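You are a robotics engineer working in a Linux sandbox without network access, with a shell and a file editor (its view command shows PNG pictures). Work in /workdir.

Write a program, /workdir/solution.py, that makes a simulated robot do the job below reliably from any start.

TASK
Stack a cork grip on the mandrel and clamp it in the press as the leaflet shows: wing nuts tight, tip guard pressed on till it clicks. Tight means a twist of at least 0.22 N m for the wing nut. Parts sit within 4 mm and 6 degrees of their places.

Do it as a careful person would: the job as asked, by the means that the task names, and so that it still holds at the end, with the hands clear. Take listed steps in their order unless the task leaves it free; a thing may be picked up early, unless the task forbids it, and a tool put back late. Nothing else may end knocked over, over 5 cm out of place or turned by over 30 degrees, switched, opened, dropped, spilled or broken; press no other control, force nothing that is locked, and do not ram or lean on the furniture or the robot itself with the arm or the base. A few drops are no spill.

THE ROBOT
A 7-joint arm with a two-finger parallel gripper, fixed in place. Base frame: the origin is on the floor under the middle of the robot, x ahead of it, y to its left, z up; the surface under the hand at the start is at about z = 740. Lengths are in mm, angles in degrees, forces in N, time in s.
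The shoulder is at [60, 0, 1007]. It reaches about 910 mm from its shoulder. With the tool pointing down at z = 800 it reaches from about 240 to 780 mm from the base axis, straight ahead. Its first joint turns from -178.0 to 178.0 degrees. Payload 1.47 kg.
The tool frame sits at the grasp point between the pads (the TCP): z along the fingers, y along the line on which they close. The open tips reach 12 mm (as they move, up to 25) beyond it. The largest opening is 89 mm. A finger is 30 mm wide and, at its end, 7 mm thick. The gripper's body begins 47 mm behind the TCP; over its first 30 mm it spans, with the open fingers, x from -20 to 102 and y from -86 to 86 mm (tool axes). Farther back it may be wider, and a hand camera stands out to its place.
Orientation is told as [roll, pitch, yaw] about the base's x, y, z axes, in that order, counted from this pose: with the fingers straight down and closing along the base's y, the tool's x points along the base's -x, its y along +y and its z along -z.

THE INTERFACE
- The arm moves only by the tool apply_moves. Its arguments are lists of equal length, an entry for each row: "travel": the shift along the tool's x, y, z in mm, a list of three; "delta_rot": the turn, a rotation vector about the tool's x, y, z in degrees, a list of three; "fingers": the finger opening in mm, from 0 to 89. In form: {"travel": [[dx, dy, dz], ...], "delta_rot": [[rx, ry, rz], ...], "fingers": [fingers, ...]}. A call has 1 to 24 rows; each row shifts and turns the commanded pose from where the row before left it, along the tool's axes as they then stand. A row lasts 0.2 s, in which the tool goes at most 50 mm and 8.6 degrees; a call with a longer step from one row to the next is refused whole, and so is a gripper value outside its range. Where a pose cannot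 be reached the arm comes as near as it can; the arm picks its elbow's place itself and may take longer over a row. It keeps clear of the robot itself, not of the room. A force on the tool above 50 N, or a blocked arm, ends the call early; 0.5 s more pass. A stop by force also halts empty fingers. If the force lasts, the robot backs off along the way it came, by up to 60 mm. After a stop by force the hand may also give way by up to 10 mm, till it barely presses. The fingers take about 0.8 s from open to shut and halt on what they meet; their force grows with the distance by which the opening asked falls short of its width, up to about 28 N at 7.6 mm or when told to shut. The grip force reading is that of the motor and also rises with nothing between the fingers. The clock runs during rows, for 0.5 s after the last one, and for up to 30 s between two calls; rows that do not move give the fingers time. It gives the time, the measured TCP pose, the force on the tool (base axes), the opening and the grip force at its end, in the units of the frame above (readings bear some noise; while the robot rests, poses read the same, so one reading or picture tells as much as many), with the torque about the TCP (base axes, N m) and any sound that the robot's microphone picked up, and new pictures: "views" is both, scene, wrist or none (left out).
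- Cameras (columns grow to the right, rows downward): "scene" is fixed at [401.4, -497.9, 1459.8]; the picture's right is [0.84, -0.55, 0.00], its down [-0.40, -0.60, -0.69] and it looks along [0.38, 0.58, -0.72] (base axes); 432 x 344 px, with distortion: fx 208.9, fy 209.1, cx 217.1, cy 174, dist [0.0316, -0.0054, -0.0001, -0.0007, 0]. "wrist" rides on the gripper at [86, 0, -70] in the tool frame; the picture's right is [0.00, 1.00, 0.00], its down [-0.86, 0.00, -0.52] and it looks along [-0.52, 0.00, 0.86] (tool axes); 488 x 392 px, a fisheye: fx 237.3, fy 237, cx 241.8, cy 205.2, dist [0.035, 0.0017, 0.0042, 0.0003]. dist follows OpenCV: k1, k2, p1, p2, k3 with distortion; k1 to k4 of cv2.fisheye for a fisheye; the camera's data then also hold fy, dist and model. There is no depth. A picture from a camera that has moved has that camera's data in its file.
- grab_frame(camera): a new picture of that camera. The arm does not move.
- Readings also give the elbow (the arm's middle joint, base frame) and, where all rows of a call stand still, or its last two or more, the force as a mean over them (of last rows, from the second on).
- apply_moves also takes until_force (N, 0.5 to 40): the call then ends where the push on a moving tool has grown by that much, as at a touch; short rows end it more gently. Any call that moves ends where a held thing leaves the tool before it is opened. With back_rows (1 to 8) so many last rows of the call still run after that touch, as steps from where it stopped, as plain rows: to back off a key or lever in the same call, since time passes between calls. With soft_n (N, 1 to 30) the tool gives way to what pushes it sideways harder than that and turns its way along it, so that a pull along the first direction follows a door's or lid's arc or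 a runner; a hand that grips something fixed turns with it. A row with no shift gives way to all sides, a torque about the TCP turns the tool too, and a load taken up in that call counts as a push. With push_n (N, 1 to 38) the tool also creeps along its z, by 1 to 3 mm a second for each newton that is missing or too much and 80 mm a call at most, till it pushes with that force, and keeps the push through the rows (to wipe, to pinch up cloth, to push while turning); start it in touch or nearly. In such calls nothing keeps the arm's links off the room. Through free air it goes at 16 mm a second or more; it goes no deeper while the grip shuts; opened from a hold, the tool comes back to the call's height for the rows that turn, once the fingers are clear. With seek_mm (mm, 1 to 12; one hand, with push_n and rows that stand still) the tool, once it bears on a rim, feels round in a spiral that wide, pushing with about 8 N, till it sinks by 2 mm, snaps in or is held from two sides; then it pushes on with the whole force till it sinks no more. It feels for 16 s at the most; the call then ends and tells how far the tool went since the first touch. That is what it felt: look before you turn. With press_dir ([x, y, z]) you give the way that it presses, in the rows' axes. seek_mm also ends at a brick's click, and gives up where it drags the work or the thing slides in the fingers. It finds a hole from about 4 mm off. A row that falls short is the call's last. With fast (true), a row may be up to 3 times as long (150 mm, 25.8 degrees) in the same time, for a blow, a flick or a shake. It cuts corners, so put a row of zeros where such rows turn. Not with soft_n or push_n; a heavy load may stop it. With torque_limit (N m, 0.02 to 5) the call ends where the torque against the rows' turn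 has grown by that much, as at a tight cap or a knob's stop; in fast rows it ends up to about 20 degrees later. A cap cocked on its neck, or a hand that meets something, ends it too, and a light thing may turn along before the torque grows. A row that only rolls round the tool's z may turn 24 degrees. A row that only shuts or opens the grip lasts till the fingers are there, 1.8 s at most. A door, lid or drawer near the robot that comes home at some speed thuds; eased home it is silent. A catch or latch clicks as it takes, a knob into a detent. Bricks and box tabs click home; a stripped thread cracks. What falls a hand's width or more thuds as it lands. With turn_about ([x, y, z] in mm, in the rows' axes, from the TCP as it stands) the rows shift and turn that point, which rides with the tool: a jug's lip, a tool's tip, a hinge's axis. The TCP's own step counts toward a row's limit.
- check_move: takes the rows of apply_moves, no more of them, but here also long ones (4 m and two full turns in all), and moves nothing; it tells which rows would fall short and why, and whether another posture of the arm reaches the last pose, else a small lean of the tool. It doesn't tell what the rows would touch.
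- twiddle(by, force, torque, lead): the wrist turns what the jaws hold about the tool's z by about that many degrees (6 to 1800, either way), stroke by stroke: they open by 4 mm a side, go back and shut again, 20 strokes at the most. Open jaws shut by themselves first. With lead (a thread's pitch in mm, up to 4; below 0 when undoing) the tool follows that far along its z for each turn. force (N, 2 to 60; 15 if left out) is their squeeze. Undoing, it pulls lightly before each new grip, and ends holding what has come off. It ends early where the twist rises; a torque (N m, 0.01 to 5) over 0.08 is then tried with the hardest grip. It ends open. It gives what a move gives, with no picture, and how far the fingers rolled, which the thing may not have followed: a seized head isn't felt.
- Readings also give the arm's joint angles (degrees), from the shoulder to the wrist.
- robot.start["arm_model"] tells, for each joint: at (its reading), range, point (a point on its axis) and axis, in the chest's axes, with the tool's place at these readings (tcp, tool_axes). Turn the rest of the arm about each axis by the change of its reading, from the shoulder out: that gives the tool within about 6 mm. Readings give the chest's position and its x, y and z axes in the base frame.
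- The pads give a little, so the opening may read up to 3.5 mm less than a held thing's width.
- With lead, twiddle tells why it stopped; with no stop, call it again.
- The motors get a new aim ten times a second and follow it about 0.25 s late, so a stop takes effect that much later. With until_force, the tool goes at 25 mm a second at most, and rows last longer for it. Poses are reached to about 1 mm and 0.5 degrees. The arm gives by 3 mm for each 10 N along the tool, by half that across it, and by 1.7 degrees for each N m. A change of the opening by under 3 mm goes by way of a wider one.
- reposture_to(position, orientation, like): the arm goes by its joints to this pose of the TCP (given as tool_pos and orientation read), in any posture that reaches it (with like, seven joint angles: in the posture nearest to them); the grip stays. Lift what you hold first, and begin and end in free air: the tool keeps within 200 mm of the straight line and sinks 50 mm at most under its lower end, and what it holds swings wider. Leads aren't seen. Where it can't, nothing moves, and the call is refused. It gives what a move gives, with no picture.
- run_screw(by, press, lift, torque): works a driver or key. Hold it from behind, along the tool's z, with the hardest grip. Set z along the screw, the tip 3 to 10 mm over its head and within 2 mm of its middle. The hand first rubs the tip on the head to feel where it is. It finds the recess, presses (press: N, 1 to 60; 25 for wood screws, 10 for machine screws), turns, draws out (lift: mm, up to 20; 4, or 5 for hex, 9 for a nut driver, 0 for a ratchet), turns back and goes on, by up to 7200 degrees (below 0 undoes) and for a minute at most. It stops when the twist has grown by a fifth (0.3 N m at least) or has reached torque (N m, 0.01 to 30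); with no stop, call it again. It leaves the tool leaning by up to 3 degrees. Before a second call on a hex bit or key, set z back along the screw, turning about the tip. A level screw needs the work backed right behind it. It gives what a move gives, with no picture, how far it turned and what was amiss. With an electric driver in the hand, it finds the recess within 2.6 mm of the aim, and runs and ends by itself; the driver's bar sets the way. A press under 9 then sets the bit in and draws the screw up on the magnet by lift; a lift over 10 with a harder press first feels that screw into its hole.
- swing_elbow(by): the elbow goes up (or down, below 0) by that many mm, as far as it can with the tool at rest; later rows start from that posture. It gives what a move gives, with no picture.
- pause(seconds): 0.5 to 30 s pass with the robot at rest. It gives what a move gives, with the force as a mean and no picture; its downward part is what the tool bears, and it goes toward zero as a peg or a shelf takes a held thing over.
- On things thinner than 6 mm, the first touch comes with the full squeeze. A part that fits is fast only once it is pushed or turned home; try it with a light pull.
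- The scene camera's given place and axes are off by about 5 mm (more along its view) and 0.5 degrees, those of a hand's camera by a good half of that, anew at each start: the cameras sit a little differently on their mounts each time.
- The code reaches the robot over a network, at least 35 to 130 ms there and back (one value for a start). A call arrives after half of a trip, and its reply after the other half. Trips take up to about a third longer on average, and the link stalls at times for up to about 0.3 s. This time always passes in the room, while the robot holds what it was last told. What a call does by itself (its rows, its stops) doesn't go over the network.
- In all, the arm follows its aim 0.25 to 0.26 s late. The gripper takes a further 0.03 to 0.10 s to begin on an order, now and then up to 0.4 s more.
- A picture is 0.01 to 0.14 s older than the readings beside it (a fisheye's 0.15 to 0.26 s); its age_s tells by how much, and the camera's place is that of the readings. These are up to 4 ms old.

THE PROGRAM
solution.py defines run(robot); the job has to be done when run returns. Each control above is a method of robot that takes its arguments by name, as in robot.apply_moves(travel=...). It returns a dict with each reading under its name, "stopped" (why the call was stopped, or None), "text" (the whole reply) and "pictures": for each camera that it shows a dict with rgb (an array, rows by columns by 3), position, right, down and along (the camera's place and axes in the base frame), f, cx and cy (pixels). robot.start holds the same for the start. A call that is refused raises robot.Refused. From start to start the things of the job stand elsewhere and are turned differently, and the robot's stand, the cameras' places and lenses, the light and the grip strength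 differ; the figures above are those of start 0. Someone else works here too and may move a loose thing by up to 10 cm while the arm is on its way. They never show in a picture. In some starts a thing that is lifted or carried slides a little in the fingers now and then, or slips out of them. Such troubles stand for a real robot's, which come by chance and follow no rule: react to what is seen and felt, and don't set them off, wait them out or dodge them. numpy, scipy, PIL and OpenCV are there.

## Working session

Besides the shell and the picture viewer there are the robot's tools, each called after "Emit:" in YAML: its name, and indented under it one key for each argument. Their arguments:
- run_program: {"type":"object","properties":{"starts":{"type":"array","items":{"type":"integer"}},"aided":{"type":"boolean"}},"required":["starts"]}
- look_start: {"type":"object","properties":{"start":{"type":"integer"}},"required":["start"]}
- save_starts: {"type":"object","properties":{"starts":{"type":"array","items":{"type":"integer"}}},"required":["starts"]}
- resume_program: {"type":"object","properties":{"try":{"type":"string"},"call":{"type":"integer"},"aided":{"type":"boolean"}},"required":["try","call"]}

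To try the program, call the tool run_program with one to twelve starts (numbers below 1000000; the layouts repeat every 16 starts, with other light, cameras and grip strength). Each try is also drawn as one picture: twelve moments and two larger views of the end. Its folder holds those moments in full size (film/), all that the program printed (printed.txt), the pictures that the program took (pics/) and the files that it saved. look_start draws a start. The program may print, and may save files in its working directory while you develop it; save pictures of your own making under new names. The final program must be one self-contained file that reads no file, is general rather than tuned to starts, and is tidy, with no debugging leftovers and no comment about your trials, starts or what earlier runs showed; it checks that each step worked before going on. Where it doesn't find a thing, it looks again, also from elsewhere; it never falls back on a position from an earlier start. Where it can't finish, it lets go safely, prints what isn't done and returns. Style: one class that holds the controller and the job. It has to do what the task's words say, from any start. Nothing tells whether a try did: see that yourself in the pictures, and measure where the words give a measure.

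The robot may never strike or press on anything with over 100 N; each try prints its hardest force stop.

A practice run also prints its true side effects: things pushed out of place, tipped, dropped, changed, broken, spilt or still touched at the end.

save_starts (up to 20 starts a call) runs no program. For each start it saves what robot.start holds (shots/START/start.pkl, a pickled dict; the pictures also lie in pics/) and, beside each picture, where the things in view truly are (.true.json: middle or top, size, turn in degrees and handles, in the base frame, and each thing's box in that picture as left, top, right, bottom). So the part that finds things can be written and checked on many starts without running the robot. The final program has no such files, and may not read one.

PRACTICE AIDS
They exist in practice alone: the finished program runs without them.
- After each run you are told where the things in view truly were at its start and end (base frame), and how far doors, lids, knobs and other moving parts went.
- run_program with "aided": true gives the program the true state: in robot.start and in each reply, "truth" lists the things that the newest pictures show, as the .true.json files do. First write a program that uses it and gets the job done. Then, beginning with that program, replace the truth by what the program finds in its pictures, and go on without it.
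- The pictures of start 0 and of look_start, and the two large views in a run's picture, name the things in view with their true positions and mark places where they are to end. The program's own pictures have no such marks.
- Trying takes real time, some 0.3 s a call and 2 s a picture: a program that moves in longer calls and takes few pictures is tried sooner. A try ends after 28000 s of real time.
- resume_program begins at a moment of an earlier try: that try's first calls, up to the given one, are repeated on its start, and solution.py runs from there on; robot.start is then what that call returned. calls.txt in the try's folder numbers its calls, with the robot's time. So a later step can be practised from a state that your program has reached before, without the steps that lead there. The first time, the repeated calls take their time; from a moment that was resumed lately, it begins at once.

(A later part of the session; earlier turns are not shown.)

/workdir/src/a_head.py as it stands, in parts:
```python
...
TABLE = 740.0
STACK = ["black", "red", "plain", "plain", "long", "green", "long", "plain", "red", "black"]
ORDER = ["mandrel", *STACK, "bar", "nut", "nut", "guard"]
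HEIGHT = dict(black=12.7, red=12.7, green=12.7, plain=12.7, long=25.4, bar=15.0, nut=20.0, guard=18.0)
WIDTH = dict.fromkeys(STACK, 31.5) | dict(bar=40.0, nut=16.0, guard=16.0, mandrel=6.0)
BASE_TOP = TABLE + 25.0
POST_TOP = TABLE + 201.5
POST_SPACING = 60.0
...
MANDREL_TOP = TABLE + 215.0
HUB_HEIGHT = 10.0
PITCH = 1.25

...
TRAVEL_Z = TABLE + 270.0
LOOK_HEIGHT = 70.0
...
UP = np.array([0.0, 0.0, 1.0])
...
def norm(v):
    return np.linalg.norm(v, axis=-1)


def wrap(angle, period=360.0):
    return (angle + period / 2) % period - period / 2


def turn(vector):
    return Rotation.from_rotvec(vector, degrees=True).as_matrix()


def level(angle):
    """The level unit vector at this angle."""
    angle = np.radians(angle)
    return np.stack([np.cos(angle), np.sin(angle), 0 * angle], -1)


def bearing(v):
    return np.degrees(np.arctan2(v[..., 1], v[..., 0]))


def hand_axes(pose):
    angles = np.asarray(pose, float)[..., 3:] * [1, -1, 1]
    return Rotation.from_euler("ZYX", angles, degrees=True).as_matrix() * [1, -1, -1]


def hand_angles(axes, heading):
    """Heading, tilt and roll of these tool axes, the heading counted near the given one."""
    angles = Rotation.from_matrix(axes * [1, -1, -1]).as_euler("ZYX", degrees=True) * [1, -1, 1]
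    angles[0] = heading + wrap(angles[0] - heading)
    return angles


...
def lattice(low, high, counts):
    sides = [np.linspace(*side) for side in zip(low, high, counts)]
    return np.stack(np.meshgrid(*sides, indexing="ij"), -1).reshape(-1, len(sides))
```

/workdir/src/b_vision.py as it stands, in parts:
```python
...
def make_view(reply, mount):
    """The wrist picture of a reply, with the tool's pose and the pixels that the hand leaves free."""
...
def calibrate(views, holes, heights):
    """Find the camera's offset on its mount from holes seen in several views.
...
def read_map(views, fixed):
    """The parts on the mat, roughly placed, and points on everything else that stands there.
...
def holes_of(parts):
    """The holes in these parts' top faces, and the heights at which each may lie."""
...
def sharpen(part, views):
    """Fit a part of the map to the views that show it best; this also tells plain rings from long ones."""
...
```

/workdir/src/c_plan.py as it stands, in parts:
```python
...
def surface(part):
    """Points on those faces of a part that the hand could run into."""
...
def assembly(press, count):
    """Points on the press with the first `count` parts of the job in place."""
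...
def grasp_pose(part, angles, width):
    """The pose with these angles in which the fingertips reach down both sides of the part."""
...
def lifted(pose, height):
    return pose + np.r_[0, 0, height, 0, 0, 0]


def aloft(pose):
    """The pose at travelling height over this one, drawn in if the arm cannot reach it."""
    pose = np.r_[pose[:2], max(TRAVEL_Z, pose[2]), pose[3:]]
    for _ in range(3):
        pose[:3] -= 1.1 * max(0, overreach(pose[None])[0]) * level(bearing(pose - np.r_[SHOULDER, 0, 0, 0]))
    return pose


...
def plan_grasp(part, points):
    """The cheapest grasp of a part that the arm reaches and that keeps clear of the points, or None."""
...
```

```bash
cd /workdir/src; cat > d_job.py <<'E'

# ---------------------------------------------------------------- the job

class CorkGripJob:
    """Drives the arm through the leaflet's steps. A step that goes wrong raises RuntimeError and is tried again."""

    def __init__(self, robot):
        self.robot = robot
        self.opening = 89.0
        self.mount = None
        self.held = None
        self.heard = ""
        self.fixed, self.parts, self.others = {}, [], np.empty((0, 3))
        self.placed = 0
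        self.tip = None
        self.nuts = []
        self.read(robot.start)
        self.aim = self.pose

    # ---- moving

    def read(self, reply):
        self.reply = reply
        axes = Rotation.from_euler("xyz", reply["orientation"], degrees=True).as_matrix() * [-1, 1, -1]
        position = np.array(reply["tool_pos"], float)
        self.pose = np.r_[position, hand_angles(axes, bearing(position) - reply["joint angles"][6])]
        self.heard += str(reply.get("heard", ""))

    def send(self, rows, goal, trust=0.3, views="none", **limits):
        """Run rows of (shift, turn) towards the goal; True if a limit ended them early.

        `trust` is how far the measured pose corrects the idea of where the arm was sent.
        """
        for first in range(0, len(rows), 24):
            part = np.array(rows[first:first + 24], float)
            self.read(self.robot.apply_moves(travel=part[:, :3].tolist(), delta_rot=part[:, 3:].tolist(),
                                             fingers=[float(self.opening)] * len(part),
                                             views=views if first + 24 >= len(rows) else "none", **limits))
            short = any("out of reach" in key for key in self.reply)
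            if short or self.reply["stopped"]:
                trust = 1
                break
        self.aim = goal + trust * (self.pose - goal)
        if self.held and self.reply["finger_gap"] < 0.6 * self.held.width:
            kind, self.held = self.held.kind, None
            raise RuntimeError(f"the {kind} left the fingers")
        if short and norm((self.pose - goal)[:3]) > 3:
            raise RuntimeError("a pose was out of reach")
        if self.reply["stopped"] and not limits:
            raise RuntimeError(f"a move was {self.reply['stopped']}")
        return bool(self.reply["stopped"])

    def move(self, *poses, step=45.0, rest=0, **options):
        """Go through these poses in straight lines."""
        path = [self.aim]
        for pose in poses:
            change = pose - path[-1]
            count = int(np.ceil(max(norm(change[:3]) / step, norm(change[3:]) / 7.5, 1)))
            path += list(np.linspace(path[-1], pose, count + 1)[1:])
        path = np.array(path + [path[-1]] * rest)
        axes = Rotation.from_matrix(hand_axes(path))
        rows = np.hstack([axes[:-1].inv().apply(np.diff(path[:, :3], axis=0)),
                          (axes[:-1].inv() * axes[1:]).as_rotvec(degrees=True)])
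        far = norm(path[:, :3] - path[0, :3]).max() > 100
        return self.send(rows.round(4), path[-1], trust=0.8 if far else 0.3, **options)

    def spin(self, angle, step=22.5, advance=0.0, **limits):
        """Roll the upright hand clockwise, sinking by `advance`."""
        count = int(np.ceil(abs(angle) / step))
        rows = [[0, 0, advance / count, 0, 0, angle / count]] * count
        return self.send(rows, self.aim - [0, 0, advance, angle, 0, 0], **limits)

    def fingers(self, opening):
        self.opening = opening
        self.send([np.zeros(6)], self.aim, trust=0)
        return self.reply["finger_gap"]

    def travel(self, *poses, opening=None, **options):
        """Rise clear of the press, then go through these poses."""
        if self.aim[2] < TRAVEL_Z - 25:
            self.move(*([lifted(self.aim, 60)] if self.aim[2] < TABLE + 80 else []), aloft(self.aim))
        if opening is not None:
            self.opening = opening
        self.move(*poses, **options)

    def look(self, *poses, **options):
        self.move(*(poses or [self.aim]), rest=2, views="wrist", **options)
        return make_view(self.reply, np.zeros(6) if self.mount is None else self.mount)

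    # ---- finding things

    def survey(self):
        """Look over the whole mat and list what lies on it."""
        poses = [np.r_[radius * level(angle)[:2], TABLE + 290, angle, tilt, 0] for radius, angle, tilt in
                 ((430, 0, 15), (430, -38, 15), (690, -28, 24), (720, 0, 26), (690, 28, 24), (430, 38, 15))]
        poses += [np.array([x, y, TABLE + 260, heading, tilt, 0.0]) for x, y, heading, tilt in
                  ((560, 130, 100, 10), (600, 0, 0, 0), (560, -130, -100, 10))]
        self.travel(poses[0], opening=89)
        views = [self.look(pose) for pose in poses]
        if self.mount is None:
            holes, heights = holes_of(read_map(views, {})[0])
            if len(holes) < 4:
                raise RuntimeError("too few parts are in sight")
            self.mount, _ = calibrate(views, holes, heights)
        parts, self.others = read_map(views, self.fixed)
        for part in parts:
            if part.kind not in self.fixed:
                sharpen(part, views)
        self.fixed = {part.kind: part for part in parts if part.kind in ("press", "holder")}
        self.parts = [part for part in parts if part.kind not in self.fixed]
        if len(self.fixed) < 2:
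            raise RuntimeError("the press or the mandrel's holder is not in sight")

    def obstacles(self, but=None):
        things = [part for part in self.parts if part is not but] + [self.fixed["holder"]]
        if not self.placed:
            things.append(Record(kind="mandrel", place=self.fixed["holder"].place, axes=np.eye(3)))
        return np.vstack([self.others, assembly(self.fixed["press"], self.placed), *map(surface, things)])

    def on_press(self, height, along=0.0):
        """The point at this height over the press's middle, or that far along towards a post."""
        press = self.fixed["press"]
        return np.r_[(press.place + along * press.axes[:, 0])[:2], height]

    def press_heading(self):
        """The heading square to the press that points away from the robot."""
        return wrap(bearing(self.fixed["press"].axes[:, 1]), 180)

    def stack_top(self):
        return BASE_TOP + sum(HEIGHT[kind] for kind in ORDER[:self.placed] if kind in STACK or kind == "bar")

    def look_at_press(self, swing=0.0):
        heading = self.press_heading() + swing
        pose = np.r_[self.on_press(TRAVEL_Z + 10) - 20 * level(heading), heading, 0, 0]
        if self.aim[2] < TRAVEL_Z - 25:
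            return self.look(aloft(self.aim), pose)
        return self.look(pose)

    # ---- handling parts

    def pick(self, kind):
        """Take up the easiest part of this kind, level and squarely between the fingers."""
        for _ in range(2):
            grasps = [plan_grasp(part, self.obstacles(but=part)) for part in self.parts if part.kind == kind]
            if not any(grasps):
                raise RuntimeError(f"no {kind} part is {'within reach' if grasps else 'in sight'}")
            grasp = min(filter(None, grasps), key=lambda grasp: grasp.cost)
            self.take(grasp)
            if not grasp.pose[5]:
                return
            self.put_down()
        raise RuntimeError(f"the {kind} cannot be gripped squarely")

    def take(self, grasp):
        part = grasp.part
        self.travel(aloft(grasp.pose), opening=grasp.opening)
        view = self.look(lifted(grasp.pose, LOOK_HEIGHT))
        yaw = bearing(part.axes[:, 0])
        part.place, part.axes, strength = fit([view], part.kind, part.place, part.axes,
                                              [4, 4, 0, 0, 0, dict(nut=15, bar=3).get(part.kind, 0)])
        if strength < 0.55:
            raise RuntimeError(f"the {part.kind} part is no longer where it was")
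        pose = grasp_pose(part, grasp.pose[3:] + [wrap(bearing(part.axes[:, 0]) - yaw), 0, 0], grasp.width)
        self.move(lifted(pose, 28))
        if self.move(pose, step=5, until_force=6) and self.pose[2] > pose[2] + 2.5:
            raise RuntimeError(f"the fingers met something over the {part.kind} part")
        if norm((self.pose - pose)[:3]) > 1.2:
            self.move(pose)
        gap = self.fingers(0)
        if not -3.5 < gap - grasp.width < 3:
            self.fingers(grasp.opening)
            raise RuntimeError(f"the fingers closed to {gap:.0f} mm at the {part.kind} part")
        self.parts = [other for other in self.parts if other is not part]
        self.hold(part.kind, part.place, grasp.width, wrap(bearing(part.axes[:, 0]) - self.pose[3], 180))
        self.move(lifted(pose, LOOK_HEIGHT), aloft(pose))

    def hold(self, kind, foot, width, yaw=0.0):
        """Note how the upright part with its foot here lies in the closed fingers."""
        tool = hand_axes(self.pose)
        offset = (foot - self.pose[:3]) @ tool
        if abs(self.pose[5]) < 2:
            offset[1] = 0
        self.held = Record(kind=kind, width=width, offset=offset, lean=self.pose[4:] * [1, abs(self.pose[5]) >= 2],
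                           yaw=yaw if kind == "nut" else 0.0)

    def carrying(self, foot, heading):
        """The hand pose that holds the part upright with its foot here."""
        pose = np.r_[foot, heading, self.held.lean]
        pose[:3] -= hand_axes(pose) @ self.held.offset
        return pose

    def foot(self):
        return self.pose[:3] + hand_axes(self.pose) @ self.held.offset

    def check_hold(self, pose):
        """Go to this pose and see whether the part has slid in the fingers."""
        view, held = self.look(pose), self.held
        axes = turn((self.pose[3] + held.yaw) * UP)
        span = [12, 2.5, 0, 0, 0, 0] if held.kind == "mandrel" else [8, 0.5, 8, 0, 10, 0]
        frame = axes if held.kind == "mandrel" else view.tool
        place, turned, strength = fit([view], held.kind, self.foot(), axes, span, frame, held=True)
        slide = (place - self.foot()) @ view.tool
        pitch = Rotation.from_matrix(turned @ axes.T).as_rotvec(degrees=True) @ view.tool[:, 1]
        if norm(slide) > 3 and held.kind != "mandrel":
            held.offset = held.offset + slide
            held.lean = held.lean - [pitch, 0]

    def free_spot(self, kind):
        """A place in easy reach with room all round, as near the hand as may be."""
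        points = self.obstacles()[::3, :2]
        spots = lattice((330, -400), (560, 400), (12, 41))
        spots = spots[(norm(spots) > 390) & (norm(spots) < 600)]
        room = np.array([norm(points - spot).min() for spot in spots]) - (70 if kind == "bar" else 0)
        return np.r_[spots[np.argmax(np.minimum(room, 75) - 0.02 * norm(spots - self.pose[:2]))], TABLE]

    def put_down(self):
        """Stand the held part on a free place of the mat."""
        spot = self.free_spot(self.held.kind)
        pose = self.carrying(spot, bearing(spot))
        self.travel(aloft(pose), lifted(pose, 22))
        self.move(lifted(pose, -6), step=3, until_force=4)
        part = Record(kind=self.held.kind, place=np.r_[self.foot()[:2], TABLE],
                      axes=turn((self.pose[3] + self.held.yaw) * UP))
        self.release()
        self.parts.append(part)

    def release(self, spare=11):
        width, self.held = self.held.width, None
        self.fingers(width + spare)

    def feel_in(self, mouth, heading, sink, tries=7, force=3.0):
        """Lower the held part at `mouth` until its foot is `sink` below it, always at the likeliest untried spot."""
        spots = lattice((-5, -5), (5, 5), (41, 41))
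        belief = np.exp(-norm(spots) ** 2 / 1.6) + 0.05 * np.exp(-norm(spots) ** 2 / 14)
        hover, lift = mouth[2] + 7, []
        for _ in range(tries):
            chance = ndimage.gaussian_filter(belief.reshape(41, 41), 3)
            aim = mouth[:2] + spots[chance.argmax()]
            self.move(*lift, self.carrying(np.r_[aim, hover], heading))
            self.move(self.carrying(np.r_[aim, mouth[2] - sink - 3], heading), step=1.5, until_force=force)
            foot = self.foot()
            if foot[2] < mouth[2] - sink:
                return True
            belief *= 1 - 0.9 * np.exp(-norm(mouth[:2] + spots - foot[:2]) ** 4)
            hover, lift = foot[2] + 3.5, [lifted(self.aim, 3.5)]
        self.move(lifted(self.aim, 12))
        return False

    # ---- the steps

    def fetch_awkward_parts(self):
        """Bring forward the parts that the growing stack would bar the arm from."""
        for part in list(self.parts):
            last = max(index for index, kind in enumerate(ORDER) if kind == part.kind)
            later = plan_grasp(part, np.vstack([self.others, surface(self.fixed["holder"]),
                                                assembly(self.fixed["press"], last)]))
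            if not later or later.cost > 30:
                now = plan_grasp(part, self.obstacles(but=part))
                if now and (not later or later.cost > now.cost + 30):
                    self.take(now)
                    self.put_down()

    def stand_mandrel(self):
        holder = self.fixed["holder"].place
        pose = np.r_[holder[:2], MANDREL_TOP - 10, bearing(holder), 20, 0]
        pose[:3] -= 8 * hand_axes(pose)[:, 2]
        self.travel(lifted(pose, 60), opening=40)
        view = self.look()
        holder = fit([view], "holder", holder, self.fixed["holder"].axes, [2, 2, 0, 0, 0, 1])[0]
        if self.move(pose, step=5, until_force=5):
            raise RuntimeError("the fingers met the mandrel's top")
        self.move(pose)
        if abs(self.fingers(0) - WIDTH["mandrel"]) > 2.5:
            self.fingers(40)
            raise RuntimeError("the mandrel is not in its holder")
        self.hold("mandrel", holder + 5 * UP, WIDTH["mandrel"])
        self.move(lifted(pose, 30), step=8)
        heading, out = pose[3], level(self.press_heading())
        side = np.sign((holder - self.on_press(TABLE)) @ out)
        self.move(lifted(pose, 50), self.carrying(self.on_press(TABLE + 55) + 50 * side * out, heading),
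                  self.carrying(self.on_press(TABLE + 55), heading), step=30)
        for _ in range(3):
            self.check_hold(self.carrying(self.on_press(BASE_TOP + 10, 18), heading))
            if self.feel_in(self.on_press(BASE_TOP), heading, 8, force=2.0):
                self.move(lifted(self.aim, -18), step=1.5, until_force=5)
                self.release(34)
                return
        raise RuntimeError("the mandrel does not go into the base")

    def mandrel_stands(self):
        self.tip, _, strength = fit([self.look_at_press()], "tip", self.on_press(MANDREL_TOP), np.eye(3), [6, 6, 0, 0, 0, 0])
        return strength > 0.5

    def thread_on_tip(self, heading, sink):
        """Bring the held part over the mandrel and feel it on."""
        self.travel(aloft(self.carrying(self.tip, heading)))
        for _ in range(3):
            self.check_hold(self.carrying(self.tip + 22 * UP, heading))
            if self.feel_in(self.tip, heading, sink):
                return
        raise RuntimeError(f"the {self.held.kind} part does not go on the mandrel")

    def add_ring(self):
        self.pick(ORDER[self.placed])
        heading = self.press_heading()
        self.thread_on_tip(heading, 8)
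        self.move(self.carrying(self.on_press(max(self.stack_top() + 1, MANDREL_TOP - 46)), heading), step=5, until_force=5)
        self.release()

    def ring_sits(self):
        kind = ORDER[self.placed]
        view = self.look_at_press()
        self.tip = fit([view], "tip", self.on_press(MANDREL_TOP), np.eye(3), [6, 6, 0, 0, 0, 0])[0]
        place, _, strength = fit([view], kind, self.on_press(self.stack_top()), np.eye(3), [2, 2, 3, 0, 0, 0])
        return self.went_on

    def add_bar(self):
        self.pick("bar")
        heading = self.press_heading() + 90 * (1 if self.pose[3] > self.press_heading() else -1)
        self.thread_on_tip(heading, 5)
        for twist in (0, 1.2, -1.2):
            if self.feel_in(self.on_press(POST_TOP), heading + twist, 6, tries=3, force=4.0):
                self.move(self.carrying(self.on_press(self.stack_top() - 5), heading + twist), step=3, until_force=5)
                self.release()
                return
        raise RuntimeError("the bar does not go over the posts")

    def bar_sits(self):
        place, _, strength = fit([self.look_at_press()], "bar", self.on_press(self.stack_top()), self.fixed["press"].axes, [2, 2, 4, 0, 0, 1])
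        return self.went_on

    def next_post(self):
        return POST_SPACING * (1 - 2 * len(self.nuts))

    def add_nut(self):
        self.pick("nut")
        heading, post = self.press_heading(), self.on_press(POST_TOP, self.next_post())
        self.travel(aloft(self.carrying(post, heading)))
        self.check_hold(self.carrying(post + 25 * UP, heading))
        self.move(self.carrying(post + 6 * UP, heading))
        self.move(self.carrying(post - 8 * UP, heading), step=1, until_force=4)
        self.move(lifted(self.aim, 4), step=1, until_force=4)
        self.move(self.carrying(post - 8 * UP, heading), step=1, until_force=4)
        self.nut_yaw = heading + self.held.yaw
        self.release(30 if self.held.width < 20 else 8)

    def nut_sits(self):
        place = self.on_press(POST_TOP - 1.8, self.next_post())
        _, axes, strength = fit([self.look_at_press()], "nut", place, turn(self.nut_yaw * UP), [1.5, 1.5, 2, 0, 0, 40])
        if self.went_on:
            self.nuts.append(Record(place=place, yaw=bearing(axes[:, 0])))
        return self.went_on

    def over_nut(self, nut, heading):
        return np.r_[nut.place + 35.3 * UP, heading, 0, 0]

    def grip_wings(self, nut, arrive=False):
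        """Shut the fingers on the nut's wings with the wrist wound back; returns how far it can turn from there."""
        end = bearing(nut.place) - 85
        heading = end + 15 + (nut.yaw - end - 15) % 180
        pose = self.over_nut(nut, heading)
        if arrive:
            self.opening = 46
            self.move(np.r_[self.aim[:2], max(self.aim[2], pose[2] + 25), self.aim[3:]], lifted(pose, 25), pose)
        else:
            self.fingers(46)
            self.spin(self.aim[3] - heading)
        if norm((self.pose - pose)[:3]) > 1 or norm((self.pose - pose)[3:]) > 1:
            self.move(pose)
        if not 1.5 < self.fingers(0) < 6:
            raise RuntimeError("the fingers did not close on a nut's wings")
        return heading - end

    def wind(self, nut, angle, step, limit):
        """Turn the gripped nut; True if the twist rose by `limit` on the way."""
        before = self.pose[3]
        stopped = self.spin(angle, step, angle * PITCH / 360, torque_limit=limit)
        turned = before - self.pose[3]
        nut.yaw = self.pose[3]
        nut.place = nut.place - UP * turned * PITCH / 360
        return stopped

    def run_down(self, nut, height):
        """Spin a nut down its post to this height, or until it stiffens."""
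        arrive = True
        while nut.place[2] > height + 0.05:
            room = self.grip_wings(nut, arrive)
            arrive = False
            if self.wind(nut, min(room, (nut.place[2] - height) * 360 / PITCH), 22.5, 0.25) and self.twist() > 0.15:
                break

    def twist(self):
        """The twist on the gripped nut; a high reading is taken three times."""
        readings = [self.reply["torque"][2]]
        while len(readings) < 3 and readings[0] > 0.15:
            self.fingers(0)
            readings.append(self.reply["torque"][2])
        return np.median(readings)

    def tighten(self, nut):
        """Turn a nut until it holds the twist for tight; returns how far it went."""
        start, room, twist, stride = nut.place[2], self.grip_wings(nut, arrive=True), 0.0, 2.0
        while twist < TIGHT:
            if start - nut.place[2] > 5 * PITCH:
                raise RuntimeError("a nut turns without getting tight")
            if room < 5:
                room, stride = self.grip_wings(nut), 2.0
            before = self.pose[3]
            stopped = self.wind(nut, min(room, stride), 2.0 if stride < 20 else 9.0, 0.2)
            room -= before - self.pose[3]
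            twist = self.twist() if self.reply["torque"][2] > TIGHT else self.reply["torque"][2]
            stride = 5.0 if stopped or twist > 0.2 else 12.0 if twist > 0.1 else min(6 * stride, 90.0)
        self.fingers(46)
        return (start - nut.place[2]) * 360 / PITCH

    def clamp(self):
        """Run both nuts down to the bar, then tighten them in turn until neither gives any more."""
        for nut, gap in zip(self.nuts, (1.4, 0.0)):
            self.run_down(nut, self.stack_top() + gap)
            self.fingers(46)
        for count in range(8):
            if self.tighten(self.nuts[1 - count % 2]) < 10 and count > 0:
                return
        raise RuntimeError("the nuts do not stay tight")

    def add_guard(self):
        self.pick("guard")
        heading = self.press_heading()
        self.heard = ""
        self.thread_on_tip(heading, 5)
        self.move(self.carrying(self.tip - 19 * UP, heading), step=1, until_force=15)
        self.release(16)

    def guard_sits(self):
        fit([self.look_at_press()], "guard", self.tip - 12 * UP, np.eye(3), [2, 2, 6, 0, 0, 0])
        return "snap" in self.heard

    # ---- the whole job

    def attempt(self, name, action, check=None):
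        """Do a step until it has worked, looking over the mat anew after each failure."""
        for count in range(6):
            try:
                if count:
                    self.survey()
                self.went_on = False
                action()
                self.went_on = True
                if not check or check():
                    return
                print(f"{name}: it is not seen in its place")
            except RuntimeError as trouble:
                print(f"{name}: {trouble}")
                self.let_go()
        raise RuntimeError(f"{name} failed")

    def let_go(self):
        if self.held:
            self.put_down()
        self.fingers(max(self.opening, 40))
        self.travel(aloft(self.aim))

    def get_ready(self):
        self.read(self.robot.reposture_to(position=[450.0, 0.0, TABLE + 360], orientation=[0.0, 0.0, 180.0],
                                          like=[0, -10, 0, 100, 0, 90, 0]))
        self.aim = self.pose

    def run(self):
        steps = dict(mandrel=(self.stand_mandrel, self.mandrel_stands), bar=(self.add_bar, self.bar_sits),
                     nut=(self.add_nut, self.nut_sits), guard=(self.add_guard, self.guard_sits))
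        try:
            self.get_ready()
            self.attempt("finding the parts", self.survey)
            self.attempt("fetching parts", self.fetch_awkward_parts)
            for kind in ORDER:
                if kind == "guard":
                    self.attempt("tightening", self.clamp)
                self.attempt(kind, *steps.get(kind, (self.add_ring, self.ring_sits)))
                self.placed += 1
            print("Done: the grip is stacked and clamped, and the tip guard is on.")
        except (RuntimeError, self.robot.Refused) as trouble:
            print(f"Stopped ({trouble}). Not done: {', '.join(ORDER[self.placed:])}.")
        self.travel(np.array([450, 0, TABLE + 340, 0, 0, 0.0]), opening=89)


def run(robot):
    CorkGripJob(robot).run()
E
sed -i 's/^PITCH = 1.25/PITCH = 1.25\nTIGHT = 0.34  # N m, with a margin over the 0.22 asked/' a_head.py
cat > e_debug.py <<'E'


# ======== debug wrapper (development only)
import pickle, time, sys, traceback
np.set_printoptions(precision=1, suppress=True, linewidth=200)
LOG = open("log.txt", "w", buffering=1); JOB = []; FITS = []; T0 = time.time()
def log(*a): print(f"{JOB[0].reply['t']:7.1f}" if JOB else "", *a, file=LOG)
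NAME = {'steel mandrel': 'mandrel', 'press bar': 'bar', 'wing nut': 'nut', 'tip guard': 'guard', 'cork grip leaflet': 'leaflet'}
def true_near(kind, p):
    T = [o for o in JOB[0].reply.get('truth', []) if NAME.get(o['name'], o['name'].split()[0]) == {'tip': 'mandrel'}.get(kind, kind)]
    if not T: return None
    o = min(T, key=lambda o: norm(np.array(o['centre']) - p)); return (o['centre'], o['foot_top_z'], o['yaw'], o['tilt'])
_fit = fit
def fit(views, kind, place, axes, span, frame=np.eye(3), held=False):
    r = _fit(views, kind, place, axes, span, frame, held); who = sys._getframe(1).f_code.co_name
    if len(views) == 1 and who not in ('sharpen', '<dictcomp>'):
        rv = Rotation.from_matrix(r[1] @ axes.T).as_rotvec(degrees=True) @ frame; tr = true_near(kind, r[0])
        log('  fit', who, kind, r[0], 'd', (r[0] - place) @ frame, rv, 's %.2f' % r[2], 'true', tr)
        FITS.append(dict(who=who, kind=kind, place=place, axes=axes, span=span, frame=frame, held=held, out=r, true=tr, placed=JOB[0].placed, mount=JOB[0].mount,
                         reply={k: v for k, v in JOB[0].reply.items() if k != 'text'}))
        pickle.dump(FITS[-1], open(f"fit{len(FITS):03d}.pkl", "wb"))
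    return r
_send = CorkGripJob.send
def send(self, rows, goal, **k):
    who = [f.name for f in traceback.extract_stack()[:-1] if f.name not in ('move', 'travel', 'look', 'spin', 'fingers', 'wrapped', '<listcomp>')][-1]
    try: return _send(self, rows, goal, **k)
    finally:
        r = self.reply; extra = [str(v)[:60] for key, v in r.items() if key == 'heard' or 'reach' in key]
        log('     ', who, len(rows), self.pose, 'err', (self.pose - goal), 'F', r['force'], 'Tz', r['torque'][2], 'gap', r['finger_gap'], 'foot' if self.held else '', self.foot() if self.held else '', (r['stopped'] or '')[:70], *extra)
CorkGripJob.send = send
def trace(name):
    f = getattr(CorkGripJob, name)
    def wrapped(self, *a, **k):
        log('>', name, *[(x.part.kind, x.pose, x.width, x.opening, round(x.room, 1)) if hasattr(x, 'part') else x for x in a if not callable(x)], 'real', round(time.time() - T0))
        try: r = f(self, *a, **k)
        except RuntimeError as e: log('! ', name, e); raise
        if name == 'survey': log('parts', self.mount, [(p.kind, p.place[:2].round().tolist()) for p in self.parts])
        if r is not None: log('<', name, r)
        return r
    setattr(CorkGripJob, name, wrapped)
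for _n in ('attempt', 'survey', 'take', 'put_down', 'feel_in', 'tighten', 'run_down', 'let_go'): trace(_n)
def run(robot):
    JOB.append(CorkGripJob(robot)); JOB[0].run(); print('real', round(time.time() - T0))
E
cat > ../build.sh <<'E'
#!/bin/bash
cd /workdir; cat src/a_head.py src/b_vision.py src/c_plan.py src/d_job.py > solution.py
[ "$1" = final ] || cat src/e_debug.py >> solution.py
python3 -m py_compile solution.py && wc -l solution.py; rm -rf __pycache__
E
chmod +x ../build.sh; ../build.sh
```

```text
1109 solution.py
```

Emit:
run_program:
  starts: [0,1,8,12]
  aided: true

```text
start 0: the program ran to its end; ended at 884 s after 491 calls; force stops 0; side effects: none; picture: runs/026_start0/film.png
truly, at the start (base frame, mm): steel mandrel middle [731.0, 198.0, 851.0], turned 90.0 degrees; black cork ring middle [664.0, 267.0, 746.0], turned -89.0 degrees; red cork ring middle [643.0, -374.0, 746.0], turned -79.0 degrees; plain cork ring middle [766.0, 159.0, 746.0], turned 92.0 degrees; plain cork ring middle [497.0, 28.0, 746.0], turned -106.0 degrees; long cork ring middle [689.0, 83.0, 753.0], turned 4.0 degrees; green cork ring middle [721.0, -28.0, 746.0], turned 134.0 degrees; long cork ring middle [444.0, -3.0, 753.0], turned -173.0 degrees; plain cork ring middle [606.0, 233.0, 746.0], turned -105.0 degrees; red cork ring middle [418.0, -94.0, 746.0], turned -139.0 degrees; black cork ring middle [676.0, 349.0, 746.0], turned 50.0 degrees; press bar middle [521.0, -184.0, 747.0], turned 12.0 degrees; wing nut middle [508.0, 160.0, 750.0], turned 52.0 degrees; wing nut middle [730.0, -289.0, 750.0], turned 12.0 degrees; tip guard middle [306.0, -232.0, 749.0], turned 137.0 degrees
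truly, at the end (base frame, mm): steel mandrel middle [600.0, 30.0, 849.0], turned 92.0 degrees; long cork ring middle [600.0, 30.0, 866.0], turned -2.0 degrees; green cork ring middle [600.0, 30.0, 847.0], turned 113.0 degrees; long cork ring middle [600.0, 30.0, 828.0], turned -177.0 degrees; press bar middle [600.0, 30.0, 924.0], turned 90.0 degrees; wing nut middle [615.0, 47.0, 941.0], turned -161.0 degrees; wing nut middle [690.0, 12.0, 746.0], turned -110.0 degrees; tip guard middle [306.0, -232.0, 749.0], turned 137.0 degrees
black: the black part does not go on the mandrel
black: the black part does not go on the mandrel
tightening: the fingers did not close on a nut's wings
tightening: the fingers did not close on a nut's wings
tightening: the fingers did not close on a nut's wings
tightening: the fingers did not close on a nut's wings
tightening: the fingers did not close on a nut's wings
tightening: the fingers did not close on a nut's wings
Stopped (tightening failed). Not done: guard.
real 2086

start 1: the program ran to its end; ended at 931 s after 591 calls; force stops 0; side effects: none; picture: runs/026_start1/film.png
truly, at the start (base frame, mm): steel mandrel middle [731.0, 148.0, 851.0], turned 90.0 degrees; black cork ring middle [673.0, 46.0, 746.0], turned -20.0 degrees; red cork ring middle [771.0, -81.0, 746.0], turned 28.0 degrees; plain cork ring middle [437.0, 50.0, 746.0], turned -160.0 degrees; plain cork ring middle [502.0, -278.0, 746.0], turned -83.0 degrees; long cork ring middle [868.0, 154.0, 753.0], turned 62.0 degrees; green cork ring middle [819.0, -23.0, 746.0], turned -91.0 degrees; long cork ring middle [785.0, 76.0, 753.0], turned 74.0 degrees; plain cork ring middle [585.0, 145.0, 746.0], turned 39.0 degrees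; red cork ring middle [709.0, -41.0, 746.0], turned 157.0 degrees; black cork ring middle [723.0, 275.0, 746.0], turned -174.0 degrees; press bar middle [703.0, -263.0, 747.0], turned 88.0 degrees; wing nut middle [490.0, 220.0, 750.0], turned -59.0 degrees; wing nut middle [444.0, -299.0, 750.0], turned 2.0 degrees; tip guard middle [493.0, -75.0, 749.0], turned -137.0 degrees
truly, at the end (base frame, mm): steel mandrel middle [600.0, -20.0, 849.0], turned 91.0 degrees; black cork ring middle [479.0, 20.0, 746.0], turned -72.0 degrees; red cork ring middle [600.0, -20.0, 898.0], turned 13.0 degrees; plain cork ring middle [600.0, -20.0, 809.0], turned -152.0 degrees; plain cork ring middle [600.0, -20.0, 885.0], turned -45.0 degrees; long cork ring middle [600.0, -20.0, 866.0], turned 43.0 degrees; green cork ring middle [600.0, -20.0, 847.0], turned -66.0 degrees; long cork ring middle [600.0, -20.0, 828.0], turned 88.0 degrees; plain cork ring middle [600.0, -20.0, 797.0], turned 17.0 degrees; red cork ring middle [600.0, -20.0, 784.0], turned 176.0 degrees; black cork ring middle [600.0, -20.0, 771.0], turned 174.0 degrees; press bar middle [703.0, -263.0, 747.0], turned 88.0 degrees; wing nut middle [490.0, 220.0, 750.0], turned -59.0 degrees; wing nut middle [444.0, -299.0, 750.0], turned 2.0 degrees; tip guard middle [493.0, -75.0, 749.0], turned -137.0 degrees
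black: the black part does not go on the mandrel
black: the black part does not go on the mandrel
black: the black part does not go on the mandrel
black: the black part does not go on the mandrel
black: the black part does not go on the mandrel
black: the black part does not go on the mandrel
Stopped (black failed). Not done: black, bar, nut, nut, guard.
real 2061

start 8: the program ran to its end; ended at 815 s after 432 calls; force stops 0; side effects: none; picture: runs/026_start8/film.png
truly, at the start (base frame, mm): steel mandrel middle [731.0, 198.0, 851.0], turned 90.0 degrees; black cork ring middle [562.0, 269.0, 746.0], turned 78.0 degrees; red cork ring middle [615.0, -367.0, 746.0], turned -162.0 degrees; plain cork ring middle [628.0, 293.0, 746.0], turned -74.0 degrees; plain cork ring middle [528.0, 59.0, 746.0], turned 166.0 degrees; long cork ring middle [512.0, -42.0, 753.0], turned -8.0 degrees; green cork ring middle [594.0, -245.0, 746.0], turned -55.0 degrees; long cork ring middle [650.0, 180.0, 753.0], turned 2.0 degrees; plain cork ring middle [764.0, 309.0, 746.0], turned -79.0 degrees; red cork ring middle [654.0, -243.0, 746.0], turned 149.0 degrees; black cork ring middle [540.0, 176.0, 746.0], turned -147.0 degrees; press bar middle [527.0, -301.0, 747.0], turned 92.0 degrees; wing nut middle [861.0, 36.0, 750.0], turned -154.0 degrees; wing nut middle [445.0, -195.0, 750.0], turned -142.0 degrees; tip guard middle [665.0, -331.0, 749.0], turned 94.0 degrees
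truly, at the end (base frame, mm): steel mandrel middle [600.0, 30.0, 849.0], turned 89.0 degrees; plain cork ring middle [600.0, 30.0, 797.0], turned -110.0 degrees; plain cork ring middle [601.0, 30.0, 885.0], turned 17.0 degrees; long cork ring middle [601.0, 30.0, 866.0], turned 13.0 degrees; green cork ring middle [600.0, 30.0, 847.0], turned -34.0 degrees; long cork ring middle [600.0, 30.0, 828.0], turned -27.0 degrees; plain cork ring middle [600.0, 30.0, 809.0], turned -116.0 degrees; press bar middle [600.0, 30.0, 925.0], turned 90.0 degrees; wing nut middle [600.0, 90.0, 944.0], turned -77.0 degrees; wing nut middle [495.0, -14.0, 750.0], turned -12.0 degrees; tip guard middle [665.0, -331.0, 749.0], turned 94.0 degrees
tightening: the fingers did not close on a nut's wings
tightening: the fingers did not close on a nut's wings
tightening: the fingers did not close on a nut's wings
tightening: the fingers did not close on a nut's wings
tightening: the fingers did not close on a nut's wings
tightening: the fingers did not close on a nut's wings
Stopped (tightening failed). Not done: guard.
real 1434

start 12: the program ran to its end; ended at 612 s after 311 calls; force stops 0; side effects: none; picture: runs/026_start12/film.png
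truly, at the start (base frame, mm): steel mandrel middle [781.0, 148.0, 851.0], turned 90.0 degrees; black cork ring middle [724.0, 269.0, 746.0], turned -137.0 degrees; red cork ring middle [782.0, -250.0, 746.0], turned -70.0 degrees; plain cork ring middle [547.0, -10.0, 746.0], turned -167.0 degrees; plain cork ring middle [731.0, -165.0, 746.0], turned -46.0 degrees; long cork ring middle [873.0, 235.0, 753.0], turned -176.0 degrees; green cork ring middle [610.0, -220.0, 746.0], turned -85.0 degrees; long cork ring middle [653.0, 185.0, 753.0], turned -129.0 degrees; plain cork ring middle [452.0, 20.0, 746.0], turned 45.0 degrees; red cork ring middle [703.0, -306.0, 746.0], turned 113.0 degrees; black cork ring middle [673.0, 370.0, 746.0], turned -107.0 degrees; press bar middle [809.0, -86.0, 747.0], turned -91.0 degrees; wing nut middle [741.0, 78.0, 750.0], turned -151.0 degrees; wing nut middle [544.0, -279.0, 750.0], turned -157.0 degrees; tip guard middle [643.0, -365.0, 749.0], turned -135.0 degrees
truly, at the end (base frame, mm): steel mandrel middle [650.0, -20.0, 849.0], turned 89.0 degrees; black cork ring middle [650.0, -20.0, 771.0], turned -169.0 degrees; red cork ring middle [650.0, -20.0, 897.0], turned -42.0 degrees; plain cork ring middle [650.0, -20.0, 885.0], turned -134.0 degrees; plain cork ring middle [650.0, -20.0, 796.0], turned -36.0 degrees; long cork ring middle [650.0, -20.0, 866.0], turned 155.0 degrees; green cork ring middle [650.0, -20.0, 847.0], turned -75.0 degrees; long cork ring middle [650.0, -20.0, 828.0], turned -133.0 degrees; plain cork ring middle [650.0, -20.0, 809.0], turned 59.0 degrees; red cork ring middle [650.0, -20.0, 784.0], turned 123.0 degrees; press bar middle [650.0, -20.0, 924.0], turned 90.0 degrees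; tip guard middle [643.0, -365.0, 749.0], turned -135.0 degrees
tightening: the fingers did not close on a nut's wings
tightening: the fingers did not close on a nut's wings
tightening: the fingers did not close on a nut's wings
tightening: the fingers did not close on a nut's wings
tightening: the fingers did not close on a nut's wings
tightening: the fingers did not close on a nut's wings
Stopped (tightening failed). Not done: guard.
real 1022
```

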